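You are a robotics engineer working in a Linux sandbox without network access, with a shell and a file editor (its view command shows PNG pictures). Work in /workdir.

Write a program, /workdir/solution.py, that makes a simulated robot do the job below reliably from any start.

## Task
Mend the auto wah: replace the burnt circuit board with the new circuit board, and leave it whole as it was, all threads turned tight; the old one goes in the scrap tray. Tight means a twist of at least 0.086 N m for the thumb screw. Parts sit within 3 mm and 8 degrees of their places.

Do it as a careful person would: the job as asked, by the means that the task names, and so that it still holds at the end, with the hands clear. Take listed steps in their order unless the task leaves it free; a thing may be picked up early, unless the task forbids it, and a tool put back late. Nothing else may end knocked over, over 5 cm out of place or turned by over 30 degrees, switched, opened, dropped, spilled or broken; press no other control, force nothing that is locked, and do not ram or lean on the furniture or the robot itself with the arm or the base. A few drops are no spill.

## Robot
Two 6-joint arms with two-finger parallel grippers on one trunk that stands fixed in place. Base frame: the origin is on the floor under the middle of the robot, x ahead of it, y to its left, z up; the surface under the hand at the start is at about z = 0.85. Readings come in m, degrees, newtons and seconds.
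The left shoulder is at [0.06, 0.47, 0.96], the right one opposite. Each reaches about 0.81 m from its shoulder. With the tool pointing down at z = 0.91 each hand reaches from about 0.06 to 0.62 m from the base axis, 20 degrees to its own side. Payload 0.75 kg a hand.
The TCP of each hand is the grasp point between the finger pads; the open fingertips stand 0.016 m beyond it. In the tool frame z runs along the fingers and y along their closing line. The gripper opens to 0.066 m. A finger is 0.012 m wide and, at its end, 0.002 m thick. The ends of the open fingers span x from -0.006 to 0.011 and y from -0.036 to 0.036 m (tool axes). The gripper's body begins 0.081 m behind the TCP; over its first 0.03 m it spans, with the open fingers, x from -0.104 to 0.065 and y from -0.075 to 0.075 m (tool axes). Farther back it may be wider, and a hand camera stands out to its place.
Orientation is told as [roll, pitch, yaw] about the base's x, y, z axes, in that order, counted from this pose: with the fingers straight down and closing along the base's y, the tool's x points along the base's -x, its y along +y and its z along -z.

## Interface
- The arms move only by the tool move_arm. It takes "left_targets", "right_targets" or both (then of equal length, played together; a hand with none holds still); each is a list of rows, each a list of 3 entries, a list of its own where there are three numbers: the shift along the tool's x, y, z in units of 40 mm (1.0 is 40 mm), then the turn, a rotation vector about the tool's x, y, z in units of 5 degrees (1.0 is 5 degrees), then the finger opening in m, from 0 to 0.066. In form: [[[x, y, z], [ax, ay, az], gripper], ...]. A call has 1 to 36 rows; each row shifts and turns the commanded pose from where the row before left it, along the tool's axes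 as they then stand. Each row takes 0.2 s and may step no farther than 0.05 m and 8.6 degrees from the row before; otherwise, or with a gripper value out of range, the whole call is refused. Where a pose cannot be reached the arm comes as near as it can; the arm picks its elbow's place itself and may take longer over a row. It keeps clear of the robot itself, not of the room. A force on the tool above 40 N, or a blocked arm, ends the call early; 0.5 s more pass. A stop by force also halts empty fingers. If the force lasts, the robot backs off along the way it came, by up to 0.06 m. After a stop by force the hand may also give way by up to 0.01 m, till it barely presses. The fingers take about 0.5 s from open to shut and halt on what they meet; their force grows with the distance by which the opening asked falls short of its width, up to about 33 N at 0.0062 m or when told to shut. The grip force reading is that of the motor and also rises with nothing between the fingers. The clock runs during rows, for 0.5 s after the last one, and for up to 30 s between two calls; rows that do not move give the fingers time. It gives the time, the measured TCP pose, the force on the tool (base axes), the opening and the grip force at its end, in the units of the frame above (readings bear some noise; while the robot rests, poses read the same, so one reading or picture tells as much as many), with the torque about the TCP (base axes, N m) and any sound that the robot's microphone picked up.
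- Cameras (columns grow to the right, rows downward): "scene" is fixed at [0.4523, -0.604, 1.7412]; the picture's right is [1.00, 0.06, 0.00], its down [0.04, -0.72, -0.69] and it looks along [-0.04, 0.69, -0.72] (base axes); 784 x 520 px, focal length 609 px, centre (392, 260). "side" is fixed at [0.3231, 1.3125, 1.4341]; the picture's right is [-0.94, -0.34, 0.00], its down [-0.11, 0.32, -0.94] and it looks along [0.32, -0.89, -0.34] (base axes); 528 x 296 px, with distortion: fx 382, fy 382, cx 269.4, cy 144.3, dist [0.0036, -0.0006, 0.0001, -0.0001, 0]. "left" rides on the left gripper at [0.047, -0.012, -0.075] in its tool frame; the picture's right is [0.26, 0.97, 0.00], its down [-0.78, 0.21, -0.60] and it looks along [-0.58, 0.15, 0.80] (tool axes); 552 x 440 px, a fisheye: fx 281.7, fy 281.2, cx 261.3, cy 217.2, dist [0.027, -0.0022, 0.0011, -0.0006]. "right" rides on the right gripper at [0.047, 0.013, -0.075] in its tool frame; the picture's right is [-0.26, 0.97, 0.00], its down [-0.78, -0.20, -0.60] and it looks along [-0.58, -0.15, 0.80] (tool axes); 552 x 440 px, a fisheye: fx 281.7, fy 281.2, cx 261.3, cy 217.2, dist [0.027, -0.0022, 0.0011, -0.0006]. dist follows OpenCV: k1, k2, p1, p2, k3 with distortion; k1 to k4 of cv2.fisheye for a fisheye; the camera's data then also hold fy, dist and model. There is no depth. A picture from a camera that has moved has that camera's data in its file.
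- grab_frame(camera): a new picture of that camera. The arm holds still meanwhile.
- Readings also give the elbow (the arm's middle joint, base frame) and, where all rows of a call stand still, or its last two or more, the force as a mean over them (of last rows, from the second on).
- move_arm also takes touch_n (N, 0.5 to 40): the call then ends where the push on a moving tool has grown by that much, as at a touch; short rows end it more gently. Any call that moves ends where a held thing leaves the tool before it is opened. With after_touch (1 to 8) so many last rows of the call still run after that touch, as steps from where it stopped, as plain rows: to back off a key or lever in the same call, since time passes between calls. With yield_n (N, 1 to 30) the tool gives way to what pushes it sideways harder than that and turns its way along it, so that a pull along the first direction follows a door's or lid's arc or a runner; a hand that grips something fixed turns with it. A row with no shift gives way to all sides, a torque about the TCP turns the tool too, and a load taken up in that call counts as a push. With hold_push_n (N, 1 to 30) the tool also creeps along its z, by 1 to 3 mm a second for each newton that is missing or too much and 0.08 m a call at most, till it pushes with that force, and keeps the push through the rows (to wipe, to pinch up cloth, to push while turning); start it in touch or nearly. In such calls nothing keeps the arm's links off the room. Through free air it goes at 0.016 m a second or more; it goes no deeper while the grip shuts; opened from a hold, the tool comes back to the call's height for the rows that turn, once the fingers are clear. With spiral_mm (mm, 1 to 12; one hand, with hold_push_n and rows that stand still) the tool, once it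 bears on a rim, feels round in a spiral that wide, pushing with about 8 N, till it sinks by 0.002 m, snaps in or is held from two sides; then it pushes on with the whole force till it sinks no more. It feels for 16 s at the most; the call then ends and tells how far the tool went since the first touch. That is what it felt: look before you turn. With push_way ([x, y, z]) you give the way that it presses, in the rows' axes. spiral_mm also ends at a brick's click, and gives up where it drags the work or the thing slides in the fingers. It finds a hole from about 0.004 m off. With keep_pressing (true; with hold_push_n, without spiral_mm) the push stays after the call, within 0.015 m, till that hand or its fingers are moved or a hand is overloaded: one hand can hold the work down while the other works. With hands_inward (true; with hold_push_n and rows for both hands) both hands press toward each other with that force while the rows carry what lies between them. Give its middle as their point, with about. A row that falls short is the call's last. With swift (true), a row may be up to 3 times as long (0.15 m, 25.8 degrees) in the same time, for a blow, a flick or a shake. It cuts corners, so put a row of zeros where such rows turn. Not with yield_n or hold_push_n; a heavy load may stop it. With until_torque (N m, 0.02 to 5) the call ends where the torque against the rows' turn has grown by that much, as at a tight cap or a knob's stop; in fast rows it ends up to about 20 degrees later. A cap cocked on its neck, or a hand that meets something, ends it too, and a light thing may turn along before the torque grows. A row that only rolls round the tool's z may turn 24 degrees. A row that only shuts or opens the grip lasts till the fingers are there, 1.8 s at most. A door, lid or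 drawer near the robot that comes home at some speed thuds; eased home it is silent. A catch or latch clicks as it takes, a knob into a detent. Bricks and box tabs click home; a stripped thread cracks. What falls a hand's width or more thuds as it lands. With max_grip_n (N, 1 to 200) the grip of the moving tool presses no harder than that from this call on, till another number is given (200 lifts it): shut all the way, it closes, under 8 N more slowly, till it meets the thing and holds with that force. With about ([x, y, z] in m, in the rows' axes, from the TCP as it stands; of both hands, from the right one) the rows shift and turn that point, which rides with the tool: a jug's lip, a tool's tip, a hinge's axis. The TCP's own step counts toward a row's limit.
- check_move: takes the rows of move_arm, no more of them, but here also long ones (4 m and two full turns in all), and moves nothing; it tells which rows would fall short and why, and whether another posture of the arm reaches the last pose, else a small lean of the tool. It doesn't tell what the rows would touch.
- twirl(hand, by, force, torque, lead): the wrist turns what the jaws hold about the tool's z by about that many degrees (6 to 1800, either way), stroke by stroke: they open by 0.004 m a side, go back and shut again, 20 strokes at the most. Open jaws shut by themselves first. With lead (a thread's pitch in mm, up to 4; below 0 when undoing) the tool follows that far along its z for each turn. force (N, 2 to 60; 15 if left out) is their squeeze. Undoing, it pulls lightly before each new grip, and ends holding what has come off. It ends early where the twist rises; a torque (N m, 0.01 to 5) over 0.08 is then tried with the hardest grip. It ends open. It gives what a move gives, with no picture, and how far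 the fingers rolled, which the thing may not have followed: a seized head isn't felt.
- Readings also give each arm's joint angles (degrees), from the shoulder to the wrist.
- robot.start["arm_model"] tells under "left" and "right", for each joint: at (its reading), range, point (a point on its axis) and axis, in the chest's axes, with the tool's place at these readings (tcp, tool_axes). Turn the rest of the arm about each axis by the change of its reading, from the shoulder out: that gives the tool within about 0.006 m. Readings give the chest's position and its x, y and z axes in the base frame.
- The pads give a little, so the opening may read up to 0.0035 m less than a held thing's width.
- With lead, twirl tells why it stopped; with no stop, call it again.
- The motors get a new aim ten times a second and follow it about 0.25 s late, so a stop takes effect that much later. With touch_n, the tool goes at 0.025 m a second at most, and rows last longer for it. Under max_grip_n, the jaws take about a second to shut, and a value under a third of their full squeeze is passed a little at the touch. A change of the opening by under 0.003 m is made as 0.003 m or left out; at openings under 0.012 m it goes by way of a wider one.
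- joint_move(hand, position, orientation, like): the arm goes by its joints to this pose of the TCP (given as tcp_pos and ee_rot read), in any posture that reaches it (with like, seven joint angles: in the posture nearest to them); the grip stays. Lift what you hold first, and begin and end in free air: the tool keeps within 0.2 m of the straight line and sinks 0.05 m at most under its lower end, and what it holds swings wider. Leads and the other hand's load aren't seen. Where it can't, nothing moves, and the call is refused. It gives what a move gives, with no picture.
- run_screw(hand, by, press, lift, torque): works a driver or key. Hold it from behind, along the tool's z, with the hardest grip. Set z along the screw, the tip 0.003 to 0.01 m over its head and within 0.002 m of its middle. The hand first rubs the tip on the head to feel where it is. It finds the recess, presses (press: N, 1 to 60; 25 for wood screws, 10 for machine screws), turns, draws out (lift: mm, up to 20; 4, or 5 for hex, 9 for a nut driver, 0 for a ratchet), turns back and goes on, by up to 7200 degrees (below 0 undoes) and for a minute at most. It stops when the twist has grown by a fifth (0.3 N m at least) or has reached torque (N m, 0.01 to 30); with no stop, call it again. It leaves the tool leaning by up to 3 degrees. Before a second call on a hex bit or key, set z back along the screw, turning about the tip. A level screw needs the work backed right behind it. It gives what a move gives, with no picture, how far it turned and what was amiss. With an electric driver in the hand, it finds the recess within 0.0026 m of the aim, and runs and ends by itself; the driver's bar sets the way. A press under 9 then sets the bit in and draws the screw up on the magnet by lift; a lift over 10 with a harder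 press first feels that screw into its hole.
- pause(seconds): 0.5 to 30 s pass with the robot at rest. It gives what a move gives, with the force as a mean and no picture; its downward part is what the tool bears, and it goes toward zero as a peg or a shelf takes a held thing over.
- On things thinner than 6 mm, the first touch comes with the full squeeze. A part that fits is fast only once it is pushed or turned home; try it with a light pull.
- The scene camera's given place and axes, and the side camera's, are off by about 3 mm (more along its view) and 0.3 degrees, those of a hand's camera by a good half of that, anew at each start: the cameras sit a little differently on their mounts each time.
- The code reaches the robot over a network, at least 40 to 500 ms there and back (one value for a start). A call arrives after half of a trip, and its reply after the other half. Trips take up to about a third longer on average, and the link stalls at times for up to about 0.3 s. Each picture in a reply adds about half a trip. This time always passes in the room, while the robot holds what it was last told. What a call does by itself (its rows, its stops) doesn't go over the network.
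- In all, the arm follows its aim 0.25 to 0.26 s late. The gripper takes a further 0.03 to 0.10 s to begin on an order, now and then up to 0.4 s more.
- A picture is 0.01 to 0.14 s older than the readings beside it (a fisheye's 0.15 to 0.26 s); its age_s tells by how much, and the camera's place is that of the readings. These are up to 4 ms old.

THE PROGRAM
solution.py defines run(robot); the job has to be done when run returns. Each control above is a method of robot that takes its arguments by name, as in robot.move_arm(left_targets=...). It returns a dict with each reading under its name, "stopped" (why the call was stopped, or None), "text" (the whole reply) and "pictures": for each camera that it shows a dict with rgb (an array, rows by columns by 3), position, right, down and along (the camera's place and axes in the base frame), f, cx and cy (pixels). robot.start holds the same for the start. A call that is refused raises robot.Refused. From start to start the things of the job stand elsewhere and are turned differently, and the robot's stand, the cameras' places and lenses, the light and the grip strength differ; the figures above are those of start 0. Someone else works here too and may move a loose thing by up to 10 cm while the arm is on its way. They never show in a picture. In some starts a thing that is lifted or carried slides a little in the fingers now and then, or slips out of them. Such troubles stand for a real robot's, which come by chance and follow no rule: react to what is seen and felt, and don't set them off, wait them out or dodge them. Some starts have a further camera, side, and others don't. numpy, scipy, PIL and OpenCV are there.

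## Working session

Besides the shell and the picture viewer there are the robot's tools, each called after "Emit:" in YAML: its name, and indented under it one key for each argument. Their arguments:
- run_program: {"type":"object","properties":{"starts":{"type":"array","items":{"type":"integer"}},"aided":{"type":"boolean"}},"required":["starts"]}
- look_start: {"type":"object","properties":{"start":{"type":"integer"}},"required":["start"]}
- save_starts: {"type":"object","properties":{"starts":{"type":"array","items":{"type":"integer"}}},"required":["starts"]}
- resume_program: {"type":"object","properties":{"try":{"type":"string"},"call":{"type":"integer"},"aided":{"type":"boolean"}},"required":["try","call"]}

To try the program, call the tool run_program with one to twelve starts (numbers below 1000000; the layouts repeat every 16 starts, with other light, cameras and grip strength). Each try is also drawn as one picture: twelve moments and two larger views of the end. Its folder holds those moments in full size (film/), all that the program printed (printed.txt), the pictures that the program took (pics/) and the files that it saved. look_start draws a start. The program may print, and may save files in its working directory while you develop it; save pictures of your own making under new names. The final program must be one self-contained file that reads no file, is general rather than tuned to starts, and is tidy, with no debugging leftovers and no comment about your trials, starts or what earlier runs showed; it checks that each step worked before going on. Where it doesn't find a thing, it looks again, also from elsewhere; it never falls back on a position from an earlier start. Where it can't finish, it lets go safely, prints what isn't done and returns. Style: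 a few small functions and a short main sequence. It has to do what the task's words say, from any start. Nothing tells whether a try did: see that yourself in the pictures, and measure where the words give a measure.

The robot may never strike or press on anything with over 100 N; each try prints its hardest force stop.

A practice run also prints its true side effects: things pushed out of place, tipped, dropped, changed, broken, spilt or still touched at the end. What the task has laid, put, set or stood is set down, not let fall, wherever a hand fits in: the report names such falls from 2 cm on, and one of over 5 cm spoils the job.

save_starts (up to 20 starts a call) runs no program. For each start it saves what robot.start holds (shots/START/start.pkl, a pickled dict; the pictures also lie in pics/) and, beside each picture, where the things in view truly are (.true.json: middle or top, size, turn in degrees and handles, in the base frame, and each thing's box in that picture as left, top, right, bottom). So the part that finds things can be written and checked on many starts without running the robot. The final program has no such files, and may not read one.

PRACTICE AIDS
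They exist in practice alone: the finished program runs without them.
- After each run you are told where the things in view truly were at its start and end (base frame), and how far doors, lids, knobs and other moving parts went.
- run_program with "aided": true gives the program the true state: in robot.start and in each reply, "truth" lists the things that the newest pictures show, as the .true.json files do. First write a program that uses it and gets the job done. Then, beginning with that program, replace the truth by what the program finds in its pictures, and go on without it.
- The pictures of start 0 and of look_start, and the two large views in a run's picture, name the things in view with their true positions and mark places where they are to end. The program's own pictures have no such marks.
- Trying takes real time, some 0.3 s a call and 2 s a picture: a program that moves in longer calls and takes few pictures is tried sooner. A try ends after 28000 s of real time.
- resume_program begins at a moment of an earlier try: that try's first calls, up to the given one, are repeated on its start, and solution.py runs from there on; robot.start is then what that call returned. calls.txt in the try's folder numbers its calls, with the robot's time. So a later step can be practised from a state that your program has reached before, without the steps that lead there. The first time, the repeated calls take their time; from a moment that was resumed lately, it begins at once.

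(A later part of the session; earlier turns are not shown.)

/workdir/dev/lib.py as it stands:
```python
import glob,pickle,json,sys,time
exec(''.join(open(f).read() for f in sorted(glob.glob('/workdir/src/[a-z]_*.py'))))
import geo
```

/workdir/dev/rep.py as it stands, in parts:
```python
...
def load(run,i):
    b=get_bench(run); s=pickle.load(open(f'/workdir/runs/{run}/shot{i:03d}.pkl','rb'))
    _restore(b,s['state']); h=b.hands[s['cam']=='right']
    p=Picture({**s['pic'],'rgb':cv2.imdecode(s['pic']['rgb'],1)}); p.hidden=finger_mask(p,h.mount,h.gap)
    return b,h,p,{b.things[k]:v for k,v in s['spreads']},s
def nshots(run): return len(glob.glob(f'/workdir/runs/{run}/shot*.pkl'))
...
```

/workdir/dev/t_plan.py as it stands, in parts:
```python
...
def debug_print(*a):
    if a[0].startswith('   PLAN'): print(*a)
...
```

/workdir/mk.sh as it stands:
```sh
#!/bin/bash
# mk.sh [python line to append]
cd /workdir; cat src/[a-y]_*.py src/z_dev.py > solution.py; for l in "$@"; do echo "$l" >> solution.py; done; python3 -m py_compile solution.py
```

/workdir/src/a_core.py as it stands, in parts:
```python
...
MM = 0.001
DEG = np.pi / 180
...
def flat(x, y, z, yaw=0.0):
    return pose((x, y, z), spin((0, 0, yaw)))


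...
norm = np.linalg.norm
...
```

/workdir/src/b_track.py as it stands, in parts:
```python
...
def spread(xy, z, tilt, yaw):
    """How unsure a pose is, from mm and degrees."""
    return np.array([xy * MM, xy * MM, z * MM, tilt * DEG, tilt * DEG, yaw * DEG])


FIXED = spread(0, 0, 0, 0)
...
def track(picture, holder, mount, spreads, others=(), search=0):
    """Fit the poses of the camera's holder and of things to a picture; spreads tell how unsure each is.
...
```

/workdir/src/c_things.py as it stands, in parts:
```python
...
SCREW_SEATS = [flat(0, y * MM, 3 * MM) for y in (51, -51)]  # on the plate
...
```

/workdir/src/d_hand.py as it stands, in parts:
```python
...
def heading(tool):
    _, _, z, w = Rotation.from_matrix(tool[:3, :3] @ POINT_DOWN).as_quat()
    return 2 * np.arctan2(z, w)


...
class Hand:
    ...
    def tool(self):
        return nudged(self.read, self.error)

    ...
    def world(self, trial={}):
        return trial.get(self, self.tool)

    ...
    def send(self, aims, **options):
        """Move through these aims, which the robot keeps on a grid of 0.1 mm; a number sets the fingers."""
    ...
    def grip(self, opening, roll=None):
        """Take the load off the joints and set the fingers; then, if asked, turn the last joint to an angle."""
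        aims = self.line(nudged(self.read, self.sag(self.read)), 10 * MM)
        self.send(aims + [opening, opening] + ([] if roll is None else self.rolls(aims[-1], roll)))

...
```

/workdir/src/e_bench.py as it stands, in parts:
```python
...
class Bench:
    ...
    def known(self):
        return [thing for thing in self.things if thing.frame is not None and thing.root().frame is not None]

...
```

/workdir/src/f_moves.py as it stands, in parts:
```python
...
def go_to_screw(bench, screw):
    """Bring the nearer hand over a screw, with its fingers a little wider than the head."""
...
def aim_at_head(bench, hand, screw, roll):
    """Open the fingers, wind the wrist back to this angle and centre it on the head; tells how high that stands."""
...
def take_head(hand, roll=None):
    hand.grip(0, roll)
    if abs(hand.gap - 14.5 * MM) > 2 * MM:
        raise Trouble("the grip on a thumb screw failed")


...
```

View /workdir/dev/c.png

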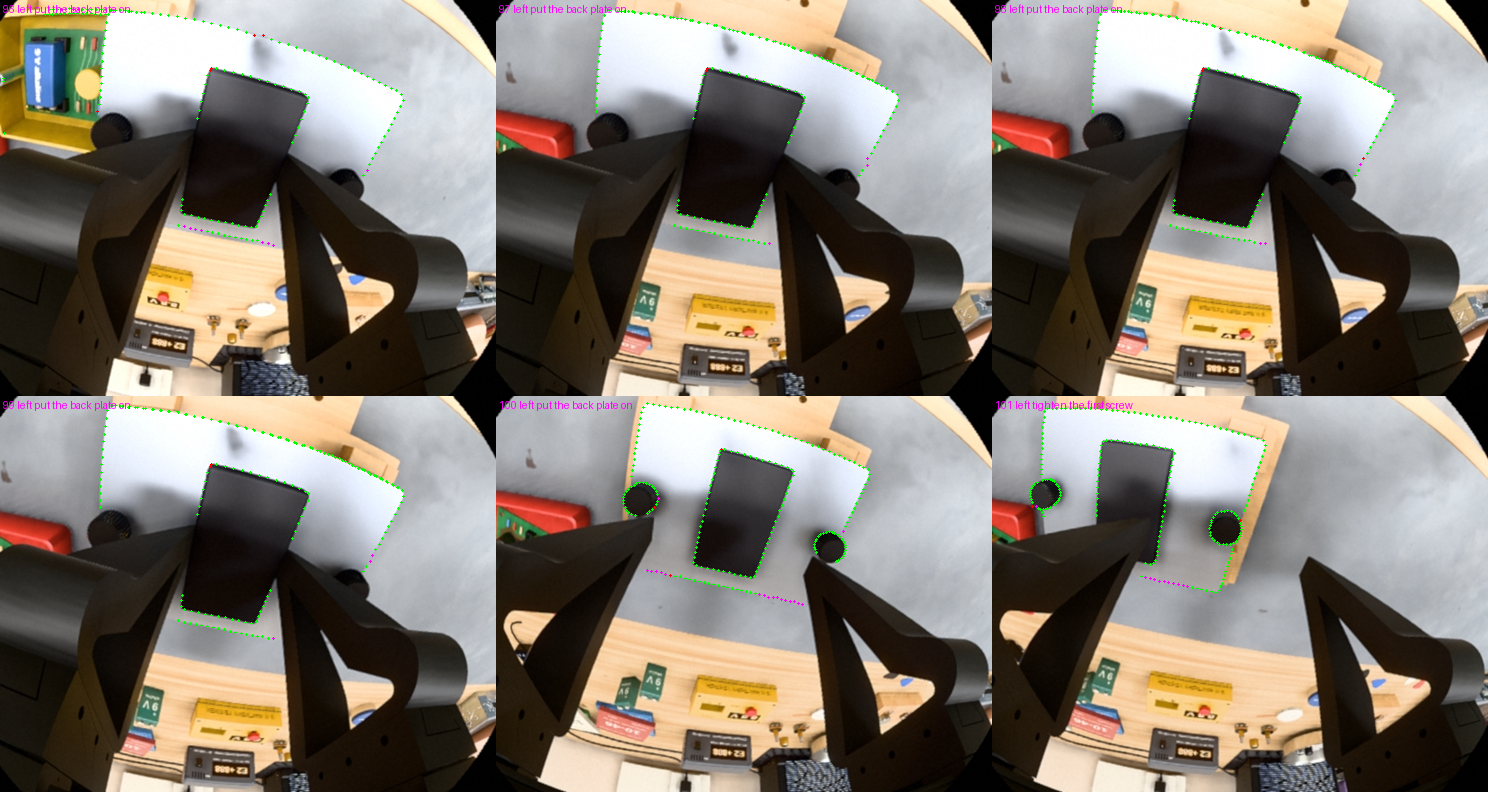

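```bash
cd /workdir && python3 - <<'E'
import pickle
s=pickle.load(open('runs/017_start1/start.pkl','rb'))
for t in s['truth']:
    if 'screw' in t['name'] or 'plate' in t['name']: print(t)
E
grep -n "turned\|opened\|TRUE thumb" runs/017_start1/log.txt | cut -c1-250 | tail -32 | cut -d: -f2- | grep -v "0.171, 0.91\] -\?[0-9.]* 0 \[0.899, 0.92\]$" ; ls runs/017_start1 | grep -v "shot\|ckpt"; tail -5 runs/017_start1/calls.txt; grep -n "opened" -A6 runs/017_start1/log.txt | cut -c1-200; tail -12 runs/017_start1/log.txt | cut -c1-200
```

```text
{'name': 'back plate', 'centre': [0.41, 0.12, 0.912], 'size': [0.119, 0.094, 0.014], 'yaw': -90.0, 'tilt': 0, 'foot_top_z': [0.905, 0.919]}
{'name': 'thumb screw', 'centre': [0.41, 0.171, 0.91], 'size': [0.016, 0.016, 0.022], 'yaw': -90.0, 'tilt': 0, 'foot_top_z': [0.899, 0.92]}
{'name': 'thumb screw', 'centre': [0.41, 0.069, 0.91], 'size': [0.016, 0.016, 0.022], 'yaw': -90.0, 'tilt': 0, 'foot_top_z': [0.899, 0.92]}
#590 turned left t=800.6 tool [0.4079 0.1714 0.9308] [1.3, 0.0, 155.5] F [-1.4, 0.9, 3.8] T [-0.01, -0.17, -0.02] gap 0.0144 33.0 
   TRUE thumb screw [0.41, 0.171, 0.911] 174.0 0 [0.9, 0.921]
   TRUE thumb screw [0.41, 0.069, 0.914] 30.0 0 [0.903, 0.925]
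#598 turned left t=816.8 tool [0.4105 0.1708 0.9298] [1.5, 0.3, 155.4] F [6.1, -4.2, 8.1] T [0.29, 0.27, 0.01] gap 0.0144 32.7 
   TRUE thumb screw [0.41, 0.171, 0.91] -156.0 0 [0.899, 0.921]
   TRUE thumb screw [0.41, 0.069, 0.914] 30.0 0 [0.903, 0.925]
#605 turned left t=830.2 tool [0.4093 0.1723 0.9296] [-0.8, -1.1, -86.7] F [2.1, -0.6, 0.7] T [-0.05, 0.05, -0.11] gap 0.0144 33.2 stopped in row 24 (left hand): the torque grew by the amount asked; the commanded pose is now the measured one
   TRUE thumb screw [0.411, 0.069, 0.914] 30.0 0 [0.903, 0.925]
#607 opened left t=831.4 tool [0.4096 0.1716 0.9294] [-0.7, -1.2, -85.0] F [-2.0, 1.9, -1.6] T [-0.01, 0.07, 0.0] gap 0.0254 0.0 
#623 turned left t=853.0 tool [0.4085 0.0695 0.9337] [1.5, -0.3, 147.0] F [-2.8, 2.7, 1.2] T [-0.05, 0.11, 0.04] gap 0.0144 32.5 
   TRUE thumb screw [0.411, 0.069, 0.913] 60.0 0 [0.903, 0.924]
#630 turned left t=864.4 tool [0.4078 0.0694 0.9327] [1.4, -0.4, 147.0] F [-0.4, 0.0, 3.0] T [0.19, 0.3, 0.01] gap 0.0144 33.4 
   TRUE thumb screw [0.41, 0.069, 0.913] 91.0 0 [0.902, 0.923]
#637 turned left t=875.8 tool [0.409  0.0689 0.9341] [1.2, -0.3, 147.0] F [-0.5, 1.7, 2.3] T [0.13, 0.03, -0.01] gap 0.0144 33.3 
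   TRUE thumb screw [0.41, 0.069, 0.912] 121.0 0 [0.901, 0.923]
#645 turned left t=887.7 tool [0.4094 0.0685 0.9335] [1.2, -0.3, 147.1] F [-5.1, 5.5, -0.5] T [0.22, -0.02, 0.01] gap 0.0144 32.6 
   TRUE thumb screw [0.41, 0.069, 0.911] 152.0 0 [0.901, 0.922]
#653 turned left t=899.8 tool [0.4082 0.069  0.9288] [1.1, -0.6, 147.2] F [-6.6, 6.5, 0.7] T [0.17, -0.07, -0.02] gap 0.0144 32.8 
   TRUE thumb screw [0.409, 0.069, 0.911] -177.0 0 [0.9, 0.922]
#660 turned left t=911.0 tool [0.4094 0.069  0.9297] [0.8, -0.7, 146.9] F [-3.4, 4.7, 0.6] T [0.1, 0.11, -0.01] gap 0.0144 32.8 
   TRUE thumb screw [0.41, 0.069, 0.91] -147.0 0 [0.899, 0.921]
#667 turned left t=925.0 tool [0.4084 0.0695 0.9301] [-1.1, -0.6, -116.6] F [-2.0, 3.8, 0.3] T [-0.08, -0.12, -0.22] gap 0.0144 32.8 stopped in row 26 (left hand): the torque grew by the amount asked; the commanded pose is now the measured one
   TRUE thumb screw [0.411, 0.17, 0.91] -7.0 0 [0.899, 0.92]
   TRUE thumb screw [0.411, 0.068, 0.91] -15.0 0 [0.899, 0.92]
#669 opened left t=926.5 tool [0.4075 0.0702 0.9284] [-1.4, -0.5, -116.2] F [6.6, -6.9, -0.6] T [0.08, -0.01, -0.01] gap 0.0254 0.2 
calls.txt
film
film.png
log.txt
moves.pkl
pics
printed.txt
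solution.py
start.pkl
668 925.0 s grab_frame
669 926.5 s move_arm
670 927.8 s move_arm
671 928.8 s move_arm
672 933.0 s move_arm
653:#607 opened left t=831.4 tool [0.4096 0.1716 0.9294] [-0.7, -1.2, -85.0] F [-2.0, 1.9, -1.6] T [-0.01, 0.07, 0.0] gap 0.0254 0.0 
654-=== STEP tighten the second screw #607 t=831
655-   miss [-2.2  1.7  0.8  0.3  0.4 -1.5] bias [-0.5 -1.6 -0.6  0.3  0.2 -0.6] 
656-   miss [-0.8  1.4 -0.   0.3  0.5 -0.9] bias [-0.7 -1.1 -0.6  0.4  0.4 -1.2] 
657-   LOOK 110 #612 left [-0.6 -0.9 -0.2  1.1 -1.   0.5] plate 0.93 [-0.2, 0.2, -0.4] [0.4, 0.3, -0.1] | screw 1.00 [-0.2, 50.5, 3.2] [0.0, 0.0, 0.0] | screw 0.97 [0.2, -51.0, 6.2] [0.0, 0.0, 0.0]
658-   miss [-1.8  2.5 -3.4  0.3  0.3  0.2] bias [-1.5  0.2 -2.4  0.6  0.5 -1.1] 
659-   miss [-0.7  0.2  3.1 -0.2 -0.  -0.2] bias [-1.8  0.3 -0.8  0.5  0.5 -1.2] 
--
742:#669 opened left t=926.5 tool [0.4075 0.0702 0.9284] [-1.4, -0.5, -116.2] F [6.6, -6.9, -0.6] T [0.08, -0.01, -0.01] gap 0.0254 0.2 
743-   miss [ 1.3 -1.1 -0.6 -0.3 -0.3 -0.6] bias [-1.4  0.3 -0.9  0.5  0.4 -1.4] 
744-   miss [ 1.  -0.8  2.6 -0.2 -0.1  0.1] bias [-1.   0.   0.4  0.4  0.4 -1.3] 
#667 send left t=925.0 tool [0.4084 0.0695 0.9301] [-1.1, -0.6, -116.6] F [-2.0, 3.8, 0.3] T [-0.08, -0.12, -0.22] gap 0.0144 32.8 stopped in row 26 (left hand): the torque grew by the amount asked; t
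#667 turned left t=925.0 tool [0.4084 0.0695 0.9301] [-1.1, -0.6, -116.6] F [-2.0, 3.8, 0.3] T [-0.08, -0.12, -0.22] gap 0.0144 32.8 stopped in row 26 (left hand): the torque grew by the amount asked;
   TRUE new circuit board [0.41, 0.119, 0.893] -90.0 0 [0.884, 0.902]
   TRUE back plate [0.411, 0.119, 0.912] -90.0 0 [0.905, 0.919]
   TRUE thumb screw [0.411, 0.17, 0.91] -7.0 0 [0.899, 0.92]
   TRUE thumb screw [0.411, 0.068, 0.91] -15.0 0 [0.899, 0.92]
   TRUE burnt circuit board [0.504, -0.071, 0.863] 72.0 0 [0.854, 0.872]
   TRUE wah pedal case [0.411, 0.119, 0.883] -90.0 0 [0.858, 0.908]
   TRUE scrap tray [0.502, -0.07, 0.864] -92.0 0 [0.85, 0.878]
#669 opened left t=926.5 tool [0.4075 0.0702 0.9284] [-1.4, -0.5, -116.2] F [6.6, -6.9, -0.6] T [0.08, -0.01, -0.01] gap 0.0254 0.2 
   miss [ 1.3 -1.1 -0.6 -0.3 -0.3 -0.6] bias [-1.4  0.3 -0.9  0.5  0.4 -1.4] 
   miss [ 1.  -0.8  2.6 -0.2 -0.1  0.1] bias [-1.   0.   0.4  0.4  0.4 -1.3] 
```

```bash
cd /workdir && cat > /tmp/exp.py <<'E'
def _yaw(bench,k):
    t=[t for t in bench.robot.grab_frame(camera='scene')['truth'] if 'thumb' in t['name']]
    t.sort(key=lambda t:-t['centre'][1]); return t[k]['yaw']
def _rep(bench,hand,k,tag):
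    l=hand.reply;h=hand.side
    ex=[x for x in l['text'].split('\n') if not x.startswith(('left_', 'right_', 'chest', 'clock', 'left joints', 'right joints', 'stops so far'))]
    debug_print(tag,'aim %.1f read %.1f'%(heading(hand.aim)/DEG,heading(hand.read)/DEG),'true',_yaw(bench,k),'T',l[h+'_ft_torque'],'grip',l[h+'_grip_force'],ex)
def exp(bench,k):
    screw=bench.screws[k]
    hand=go_to_screw(bench,screw)
    aim_at_head(bench,hand,screw,60*DEG); take_head(hand); _rep(bench,hand,k,'held')
    def turn(a,n=1,**o):
        hand.send([hand.aim@flat(0,0,0,a*DEG*(i+1)/n) for i in range(n)]+([] if o else [0,0]),**o)
    if k==0:
        for i in range(14): turn(-3 if i<10 else -8); _rep(bench,hand,k,'undo')
        for i in range(34): turn(8 if i<4 else 4); _rep(bench,hand,k,'do')
    else:
        for pace,tq in ((9.5,.15),(23,.15),(5,.12),(9.5,.1)):
            turn(-92,4); _rep(bench,hand,k,'undone')
            turn(pace*int(160/pace),int(160/pace),until_torque=tq); _rep(bench,hand,k,'tight %s %s'%(pace,tq))
    hand.grip(26*MM)
def steps(bench): return [('find',survey),('e1',exp,1),('e0',exp,0)]
E
./mk.sh "$(cat /tmp/exp.py)"
```

```text
(no output)
```

Emit:
run_program:
  starts: [1]
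  aided: true

```text
start 1: the program ran to its end; ended at 130 s after 155 calls; force stops 0; side effects: none; picture: runs/018_start1/film.png
truly, at the start (base frame, m): new circuit board middle [0.356, -0.087, 0.859], turned -4.0 degrees; back plate middle [0.41, 0.12, 0.912], turned -90.0 degrees; thumb screw middle [0.41, 0.171, 0.91], turned -90.0 degrees; thumb screw middle [0.41, 0.069, 0.91], turned -90.0 degrees; wah scrap top [0.502, -0.07, 0.854], turned -92.0 degrees; wah pedal case middle [0.41, 0.12, 0.883], turned -90.0 degrees; scrap tray middle [0.502, -0.07, 0.864], turned -92.0 degrees; test button middle [0.664, 0.212, 0.887], slid to -0.0 (shut 0.0, open 0.004); nine-volt battery middle [0.65, 0.08, 0.874], turned -98.0 degrees; nine-volt battery middle [0.635, -0.015, 0.874], turned -117.0 degrees; battery tester middle [0.68, 0.19, 0.865], turned -90.0 degrees; guitar pick middle [0.596, 0.427, 0.851], turned 21.0 degrees; tip tinner tin lid middle [0.64, 0.38, 0.865], turned -90.0 degrees
truly, at the end (base frame, m): new circuit board middle [0.356, -0.087, 0.859], turned -4.0 degrees; back plate middle [0.41, 0.12, 0.912], turned -91.0 degrees; thumb screw middle [0.411, 0.171, 0.91], turned -136.0 degrees; thumb screw middle [0.409, 0.069, 0.91], turned -105.0 degrees; wah scrap top [0.502, -0.07, 0.854], turned -92.0 degrees; guitar pick middle [0.596, 0.427, 0.851], turned 21.0 degrees; wah pedal case middle [0.41, 0.12, 0.883], turned -91.0 degrees; guitar pick middle [0.612, 0.48, 0.851], turned -16.0 degrees; tip tinner tin lid middle [0.64, 0.38, 0.865], turned -90.0 degrees; tip tinner tin middle [0.64, 0.38, 0.857], turned -90.0 degrees; old tone pot middle [0.674, 0.47, 0.875], turned -90.0 degrees; soldering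 jig middle [0.68, 0.5, 0.865], turned -90.0 degrees; jack socket middle [0.677, 0.53, 0.883], turned -90.0 degrees
truly, parts that move: test button slides from 0 (shut) to 4 (open) mm: -0 at the start, -0 to -0 on the way, -0 at the end
```

```bash
cd /workdir; grep -v "miss\|LOOK\|search\|send" runs/018_start1/log.txt | cut -c1-200
```

```text
   mount left [ 0.0474 -0.0125 -0.0749] 0.9705882352941176
   mount right [ 0.0448  0.014  -0.0742] 0.9117647058823529
=== STEP find #0 t=0
=== STEP e1 #7 t=9
   screw at [ -0.27 -51.16   3.01]
held aim 11.2 read 11.1 true -90.0 T [-0.26, -0.22, 0.01] grip 32.6 []
undone aim 103.2 read 102.9 true 2.0 T [0.16, 0.24, -0.01] grip 33.6 []
tight 9.5 0.15 aim -17.7 read -17.7 true -118.0 T [0.07, 0.07, -0.2] grip 33.1 ['stopped in row 14 (left hand): the torque grew by the amount asked; the commanded pose is now the measured one']
undone aim 74.3 read 75.6 true -26.0 T [0.18, 0.13, -0.05] grip 32.7 []
tight 23 0.15 aim -26.8 read -26.8 true -129.0 T [0.18, 0.17, -0.22] grip 32.5 ['stopped in row 6 (left hand): the torque grew by the amount asked; the commanded pose is now the measured one']
undone aim 65.2 read 66.1 true -37.0 T [0.22, 0.23, -0.06] grip 32.9 []
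tight 5 0.12 aim -11.3 read -11.3 true -114.0 T [-0.08, -0.12, -0.15] grip 32.9 ['stopped in row 17 (left hand): the torque grew by the amount asked; the commanded pose is now the measured one']
undone aim 80.7 read 81.5 true -21.0 T [0.07, 0.16, -0.03] grip 33.1 []
tight 9.5 0.1 aim -2.1 read -2.1 true -104.0 T [0.19, 0.07, -0.09] grip 33.1 ['stopped in row 10 (left hand): the torque grew by the amount asked; the commanded pose is now the measured one']
=== STEP e0 #39 t=46
   screw at [-0.09 50.56  1.53]
held aim 19.1 read 19.5 true -90.0 T [0.28, 0.14, -0.02] grip 33.3 []
undo aim 22.1 read 22.2 true -87.0 T [0.37, 0.18, -0.08] grip 33.3 []
undo aim 25.1 read 25.2 true -84.0 T [0.36, 0.13, -0.05] grip 33.0 []
undo aim 28.1 read 28.2 true -81.0 T [0.36, 0.14, -0.07] grip 32.9 []
undo aim 31.1 read 31.6 true -78.0 T [-0.28, -0.15, -0.02] grip 33.4 []
undo aim 34.1 read 34.3 true -75.0 T [0.32, 0.17, -0.02] grip 32.5 []
undo aim 37.1 read 37.6 true -72.0 T [-0.16, 0.01, -0.01] grip 33.1 []
undo aim 40.1 read 40.6 true -69.0 T [-0.08, 0.05, 0.03] grip 32.3 []
undo aim 43.1 read 43.4 true -66.0 T [-0.12, 0.0, -0.01] grip 33.0 []
undo aim 46.1 read 46.5 true -63.0 T [-0.13, 0.07, -0.04] grip 33.2 []
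undo aim 49.1 read 49.3 true -60.0 T [-0.09, 0.07, 0.0] grip 32.7 []
undo aim 57.1 read 57.6 true -52.0 T [-0.06, 0.11, -0.01] grip 32.9 []
undo aim 65.1 read 65.4 true -44.0 T [0.09, 0.26, 0.0] grip 33.2 []
undo aim 73.1 read 73.8 true -36.0 T [0.04, 0.24, -0.03] grip 33.3 []
undo aim 81.1 read 81.5 true -28.0 T [0.06, 0.26, -0.04] grip 32.6 []
do aim 73.1 read 74.0 true -35.0 T [0.29, 0.34, 0.04] grip 33.4 []
do aim 65.1 read 66.0 true -43.0 T [-0.2, -0.22, 0.06] grip 32.4 []
do aim 57.1 read 58.3 true -51.0 T [0.06, 0.32, 0.09] grip 33.4 []
do aim 49.1 read 49.8 true -60.0 T [-0.13, -0.04, 0.0] grip 33.5 []
do aim 45.1 read 46.2 true -63.0 T [0.16, 0.41, 0.04] grip 33.0 []
do aim 41.1 read 42.0 true -67.0 T [-0.17, -0.12, 0.04] grip 33.4 []
do aim 37.1 read 38.0 true -71.0 T [-0.24, -0.18, 0.07] grip 33.1 []
do aim 33.1 read 34.1 true -75.0 T [-0.24, -0.23, 0.04] grip 32.9 []
do aim 29.1 read 30.1 true -79.0 T [0.38, 0.31, 0.01] grip 33.1 []
do aim 25.1 read 26.1 true -83.0 T [-0.25, -0.21, 0.04] grip 33.0 []
do aim 21.1 read 22.3 true -87.0 T [0.26, 0.21, 0.01] grip 33.5 []
do aim 17.1 read 18.3 true -91.0 T [-0.21, -0.16, 0.09] grip 32.9 []
do aim 13.1 read 14.3 true -95.0 T [-0.2, -0.14, 0.1] grip 32.9 []
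do aim 9.1 read 10.4 true -99.0 T [-0.12, -0.15, 0.13] grip 33.2 []
do aim 5.1 read 6.5 true -103.0 T [0.29, 0.22, 0.1] grip 33.1 []
do aim 1.1 read 2.7 true -106.0 T [-0.07, 0.27, 0.16] grip 32.8 []
do aim -2.9 read -1.4 true -110.0 T [-0.18, -0.14, 0.15] grip 33.2 []
do aim -6.9 read -5.2 true -114.0 T [0.02, -0.04, 0.15] grip 32.8 []
do aim -10.9 read -9.1 true -117.0 T [-0.15, -0.2, 0.22] grip 32.9 []
do aim -14.9 read -13.2 true -118.0 T [-0.04, 0.19, 0.13] grip 32.3 []
do aim -18.9 read -17.1 true -120.0 T [-0.1, -0.23, 0.18] grip 33.6 []
do aim -22.9 read -20.7 true -122.0 T [-0.15, -0.18, 0.19] grip 32.5 []
do aim -26.9 read -25.0 true -125.0 T [-0.21, -0.16, 0.21] grip 33.1 []
do aim -30.9 read -28.7 true -128.0 T [0.18, 0.2, 0.22] grip 32.6 []
do aim -34.9 read -32.4 true -130.0 T [-0.03, 0.26, 0.24] grip 32.9 []
do aim -38.9 read -36.6 true -133.0 T [0.06, -0.19, 0.25] grip 32.8 []
do aim -42.9 read -40.3 true -134.0 T [-0.02, 0.03, 0.28] grip 33.0 []
do aim -46.9 read -44.8 true -134.0 T [0.08, -0.22, 0.2] grip 33.0 []
do aim -50.9 read -48.7 true -134.0 T [0.14, 0.21, 0.16] grip 33.1 []
do aim -54.9 read -53.0 true -134.0 T [0.13, 0.31, 0.14] grip 33.0 []
do aim -58.9 read -56.8 true -135.0 T [0.08, 0.26, 0.19] grip 33.1 []
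do aim -62.9 read -60.4 true -135.0 T [0.21, 0.25, 0.21] grip 32.9 []
do aim -66.9 read -64.3 true -136.0 T [-0.04, -0.22, 0.29] grip 32.8 []
do aim -70.9 read -68.6 true -136.0 T [0.08, 0.03, 0.22] grip 33.1 []
```

```bash
cd /workdir && grep -h gripped runs/017_start*/log.txt | awk '{print $3,$NF}' | tr '\n' ';'; echo; cat > dev/t_scr.py <<'E'
exec(open('/workdir/dev/rep.py').read())
for run,rng in [('017_start1',range(2,22)),('017_start3',range(2,22)),('017_start6',range(2,22)),('017_start9',range(2,23)),('017_start1',range(101,119)),('018_start1',range(2,8))]:
  out=[[],[]]
  for i in rng:
    if i>nshots(run): break
    for v,sp0 in enumerate((spread(.3,2,0,0),spread(0,2,0,0))):
        b,h,p,sp,s=load(run,i)
        k=int(np.argmin([norm(x.world()[:2,3]-h.tool[:2,3]) for x in b.screws])); sc=b.screws[k]
        sc.frame=flat(0,SCREW_SEATS[k][1,3],sc.frame[2,3]); 
        poses=track(p,h,h.mount,{h:spread(3,2,.5,2),b.plate:FIXED,sc:sp0},b.known(),20)
        out[v].append('%4.1f(%d)'%(poses[sc][2,3]/MM-3,sc.match*9.9))
  print(run); print(' '.join(out[0])); print(' '.join(out[1]))
E
python3 dev/t_scr.py
```

```text
left 33.2;left 32.7;left 32.7;left 32.5;left 33.1;right 32.9;left 33.1;left 32.7;left 33.1;left 33.1;left 32.9;left 32.9;left 33.2;right 32.8;left 33.0;left 33.0;left 32.6;left 33.0;left 32.8;right 33.4;right 33.1;right 32.9;left 32.7;left 33.2;left 32.7;left 32.4;
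017_start1
-0.3(9) -0.4(9)  0.4(8)  1.2(8)  1.5(8)  2.4(6)  3.0(6)  3.6(8)  4.3(7)  5.0(7)  0.0(9) -0.3(8) -0.5(6)  0.1(6)  0.8(6)  1.5(7)  2.1(6)  2.9(7)  3.4(7)  3.2(7)
-0.5(9) -0.7(9)  0.1(7)  1.0(8)  1.4(7)  2.3(6)  2.9(6)  3.3(7)  4.1(7)  4.8(7) -0.2(8) -0.6(8) -0.6(6)  0.1(6)  0.8(6)  1.4(7)  2.2(6)  2.8(7)  3.3(7)  3.1(7)
017_start3
-0.6(9) -0.7(8) -0.0(8)  0.6(8)  1.4(8)  1.9(8)  2.6(8)  3.2(8)  3.9(8)  4.4(8)  0.2(8) -0.2(8) -0.6(6)  0.1(6)  0.8(7)  1.5(7)  2.1(6)  2.8(8)  3.5(7)  2.6(8)
-0.9(9) -0.8(8) -0.2(8)  0.4(8)  1.1(8)  1.7(8)  2.4(8)  3.0(8)  3.7(8)  4.2(8) -0.2(8) -0.4(8) -0.7(6) -0.1(7)  0.6(7)  1.2(7)  2.0(6)  2.5(8)  3.2(7)  2.4(8)
017_start6
-0.7(9) -0.3(9) -0.1(7)  0.5(7)  1.1(8)  1.8(8)  2.4(8)  2.9(8)  3.8(8)  4.3(8) -0.6(9) -0.6(8) -0.6(7)  0.2(8)  0.8(6)  0.7(6)  1.3(6)  2.1(6)  2.8(6)  3.1(6)
-0.9(9) -0.5(9) -0.3(7)  0.4(7)  1.0(8)  1.6(8)  2.1(8)  2.7(7)  3.5(8)  4.0(7) -0.8(8) -0.8(8) -0.7(7)  0.1(8)  0.5(6)  0.4(5)  1.1(5)  1.8(5)  2.5(5)  2.7(5)
017_start9
-0.4(9) -0.5(9)  0.5(8)  1.1(8)  1.6(6)  2.3(7)  3.3(7)  3.8(7)  4.1(7)  4.4(7) -1.0(9) -1.2(8) -0.4(6) -0.3(6)  0.3(6)  0.8(6)  1.4(6)  2.1(6)  2.7(6)  3.3(6)  4.2(7)
-0.6(9) -0.7(9)  0.3(7)  1.0(7)  1.5(6)  2.2(6)  3.2(7)  3.7(7)  4.0(7)  4.1(5) -1.2(9) -1.2(8) -0.3(6) -0.2(6)  0.3(6)  0.8(6)  1.4(6)  2.0(6)  2.5(6)  3.1(6)  4.1(7)
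017_start1
 3.7(9)  3.7(9)  4.4(8)  3.8(8)  3.4(8)  2.1(8)  1.6(8)  1.1(8)  0.4(8)  3.6(9)  3.8(8)  4.2(8)  3.8(8)  3.1(8)  2.5(8)  2.0(8)  1.4(8)  0.8(8)
 3.5(8)  3.6(8)  4.4(8)  3.7(8)  3.3(8)  1.7(7)  1.3(7)  0.7(6)  0.2(7)  3.6(9)  3.6(8)  3.5(8)  3.3(8)  2.7(8)  2.1(8)  1.5(8)  1.4(8)  0.8(8)
018_start1
 0.2(8)  0.0(6) -0.3(8) -0.3(9) -0.3(9) -1.6(8)
-0.1(8) -0.2(6) -0.6(8) -0.4(9) -0.5(9) -1.9(7)
```

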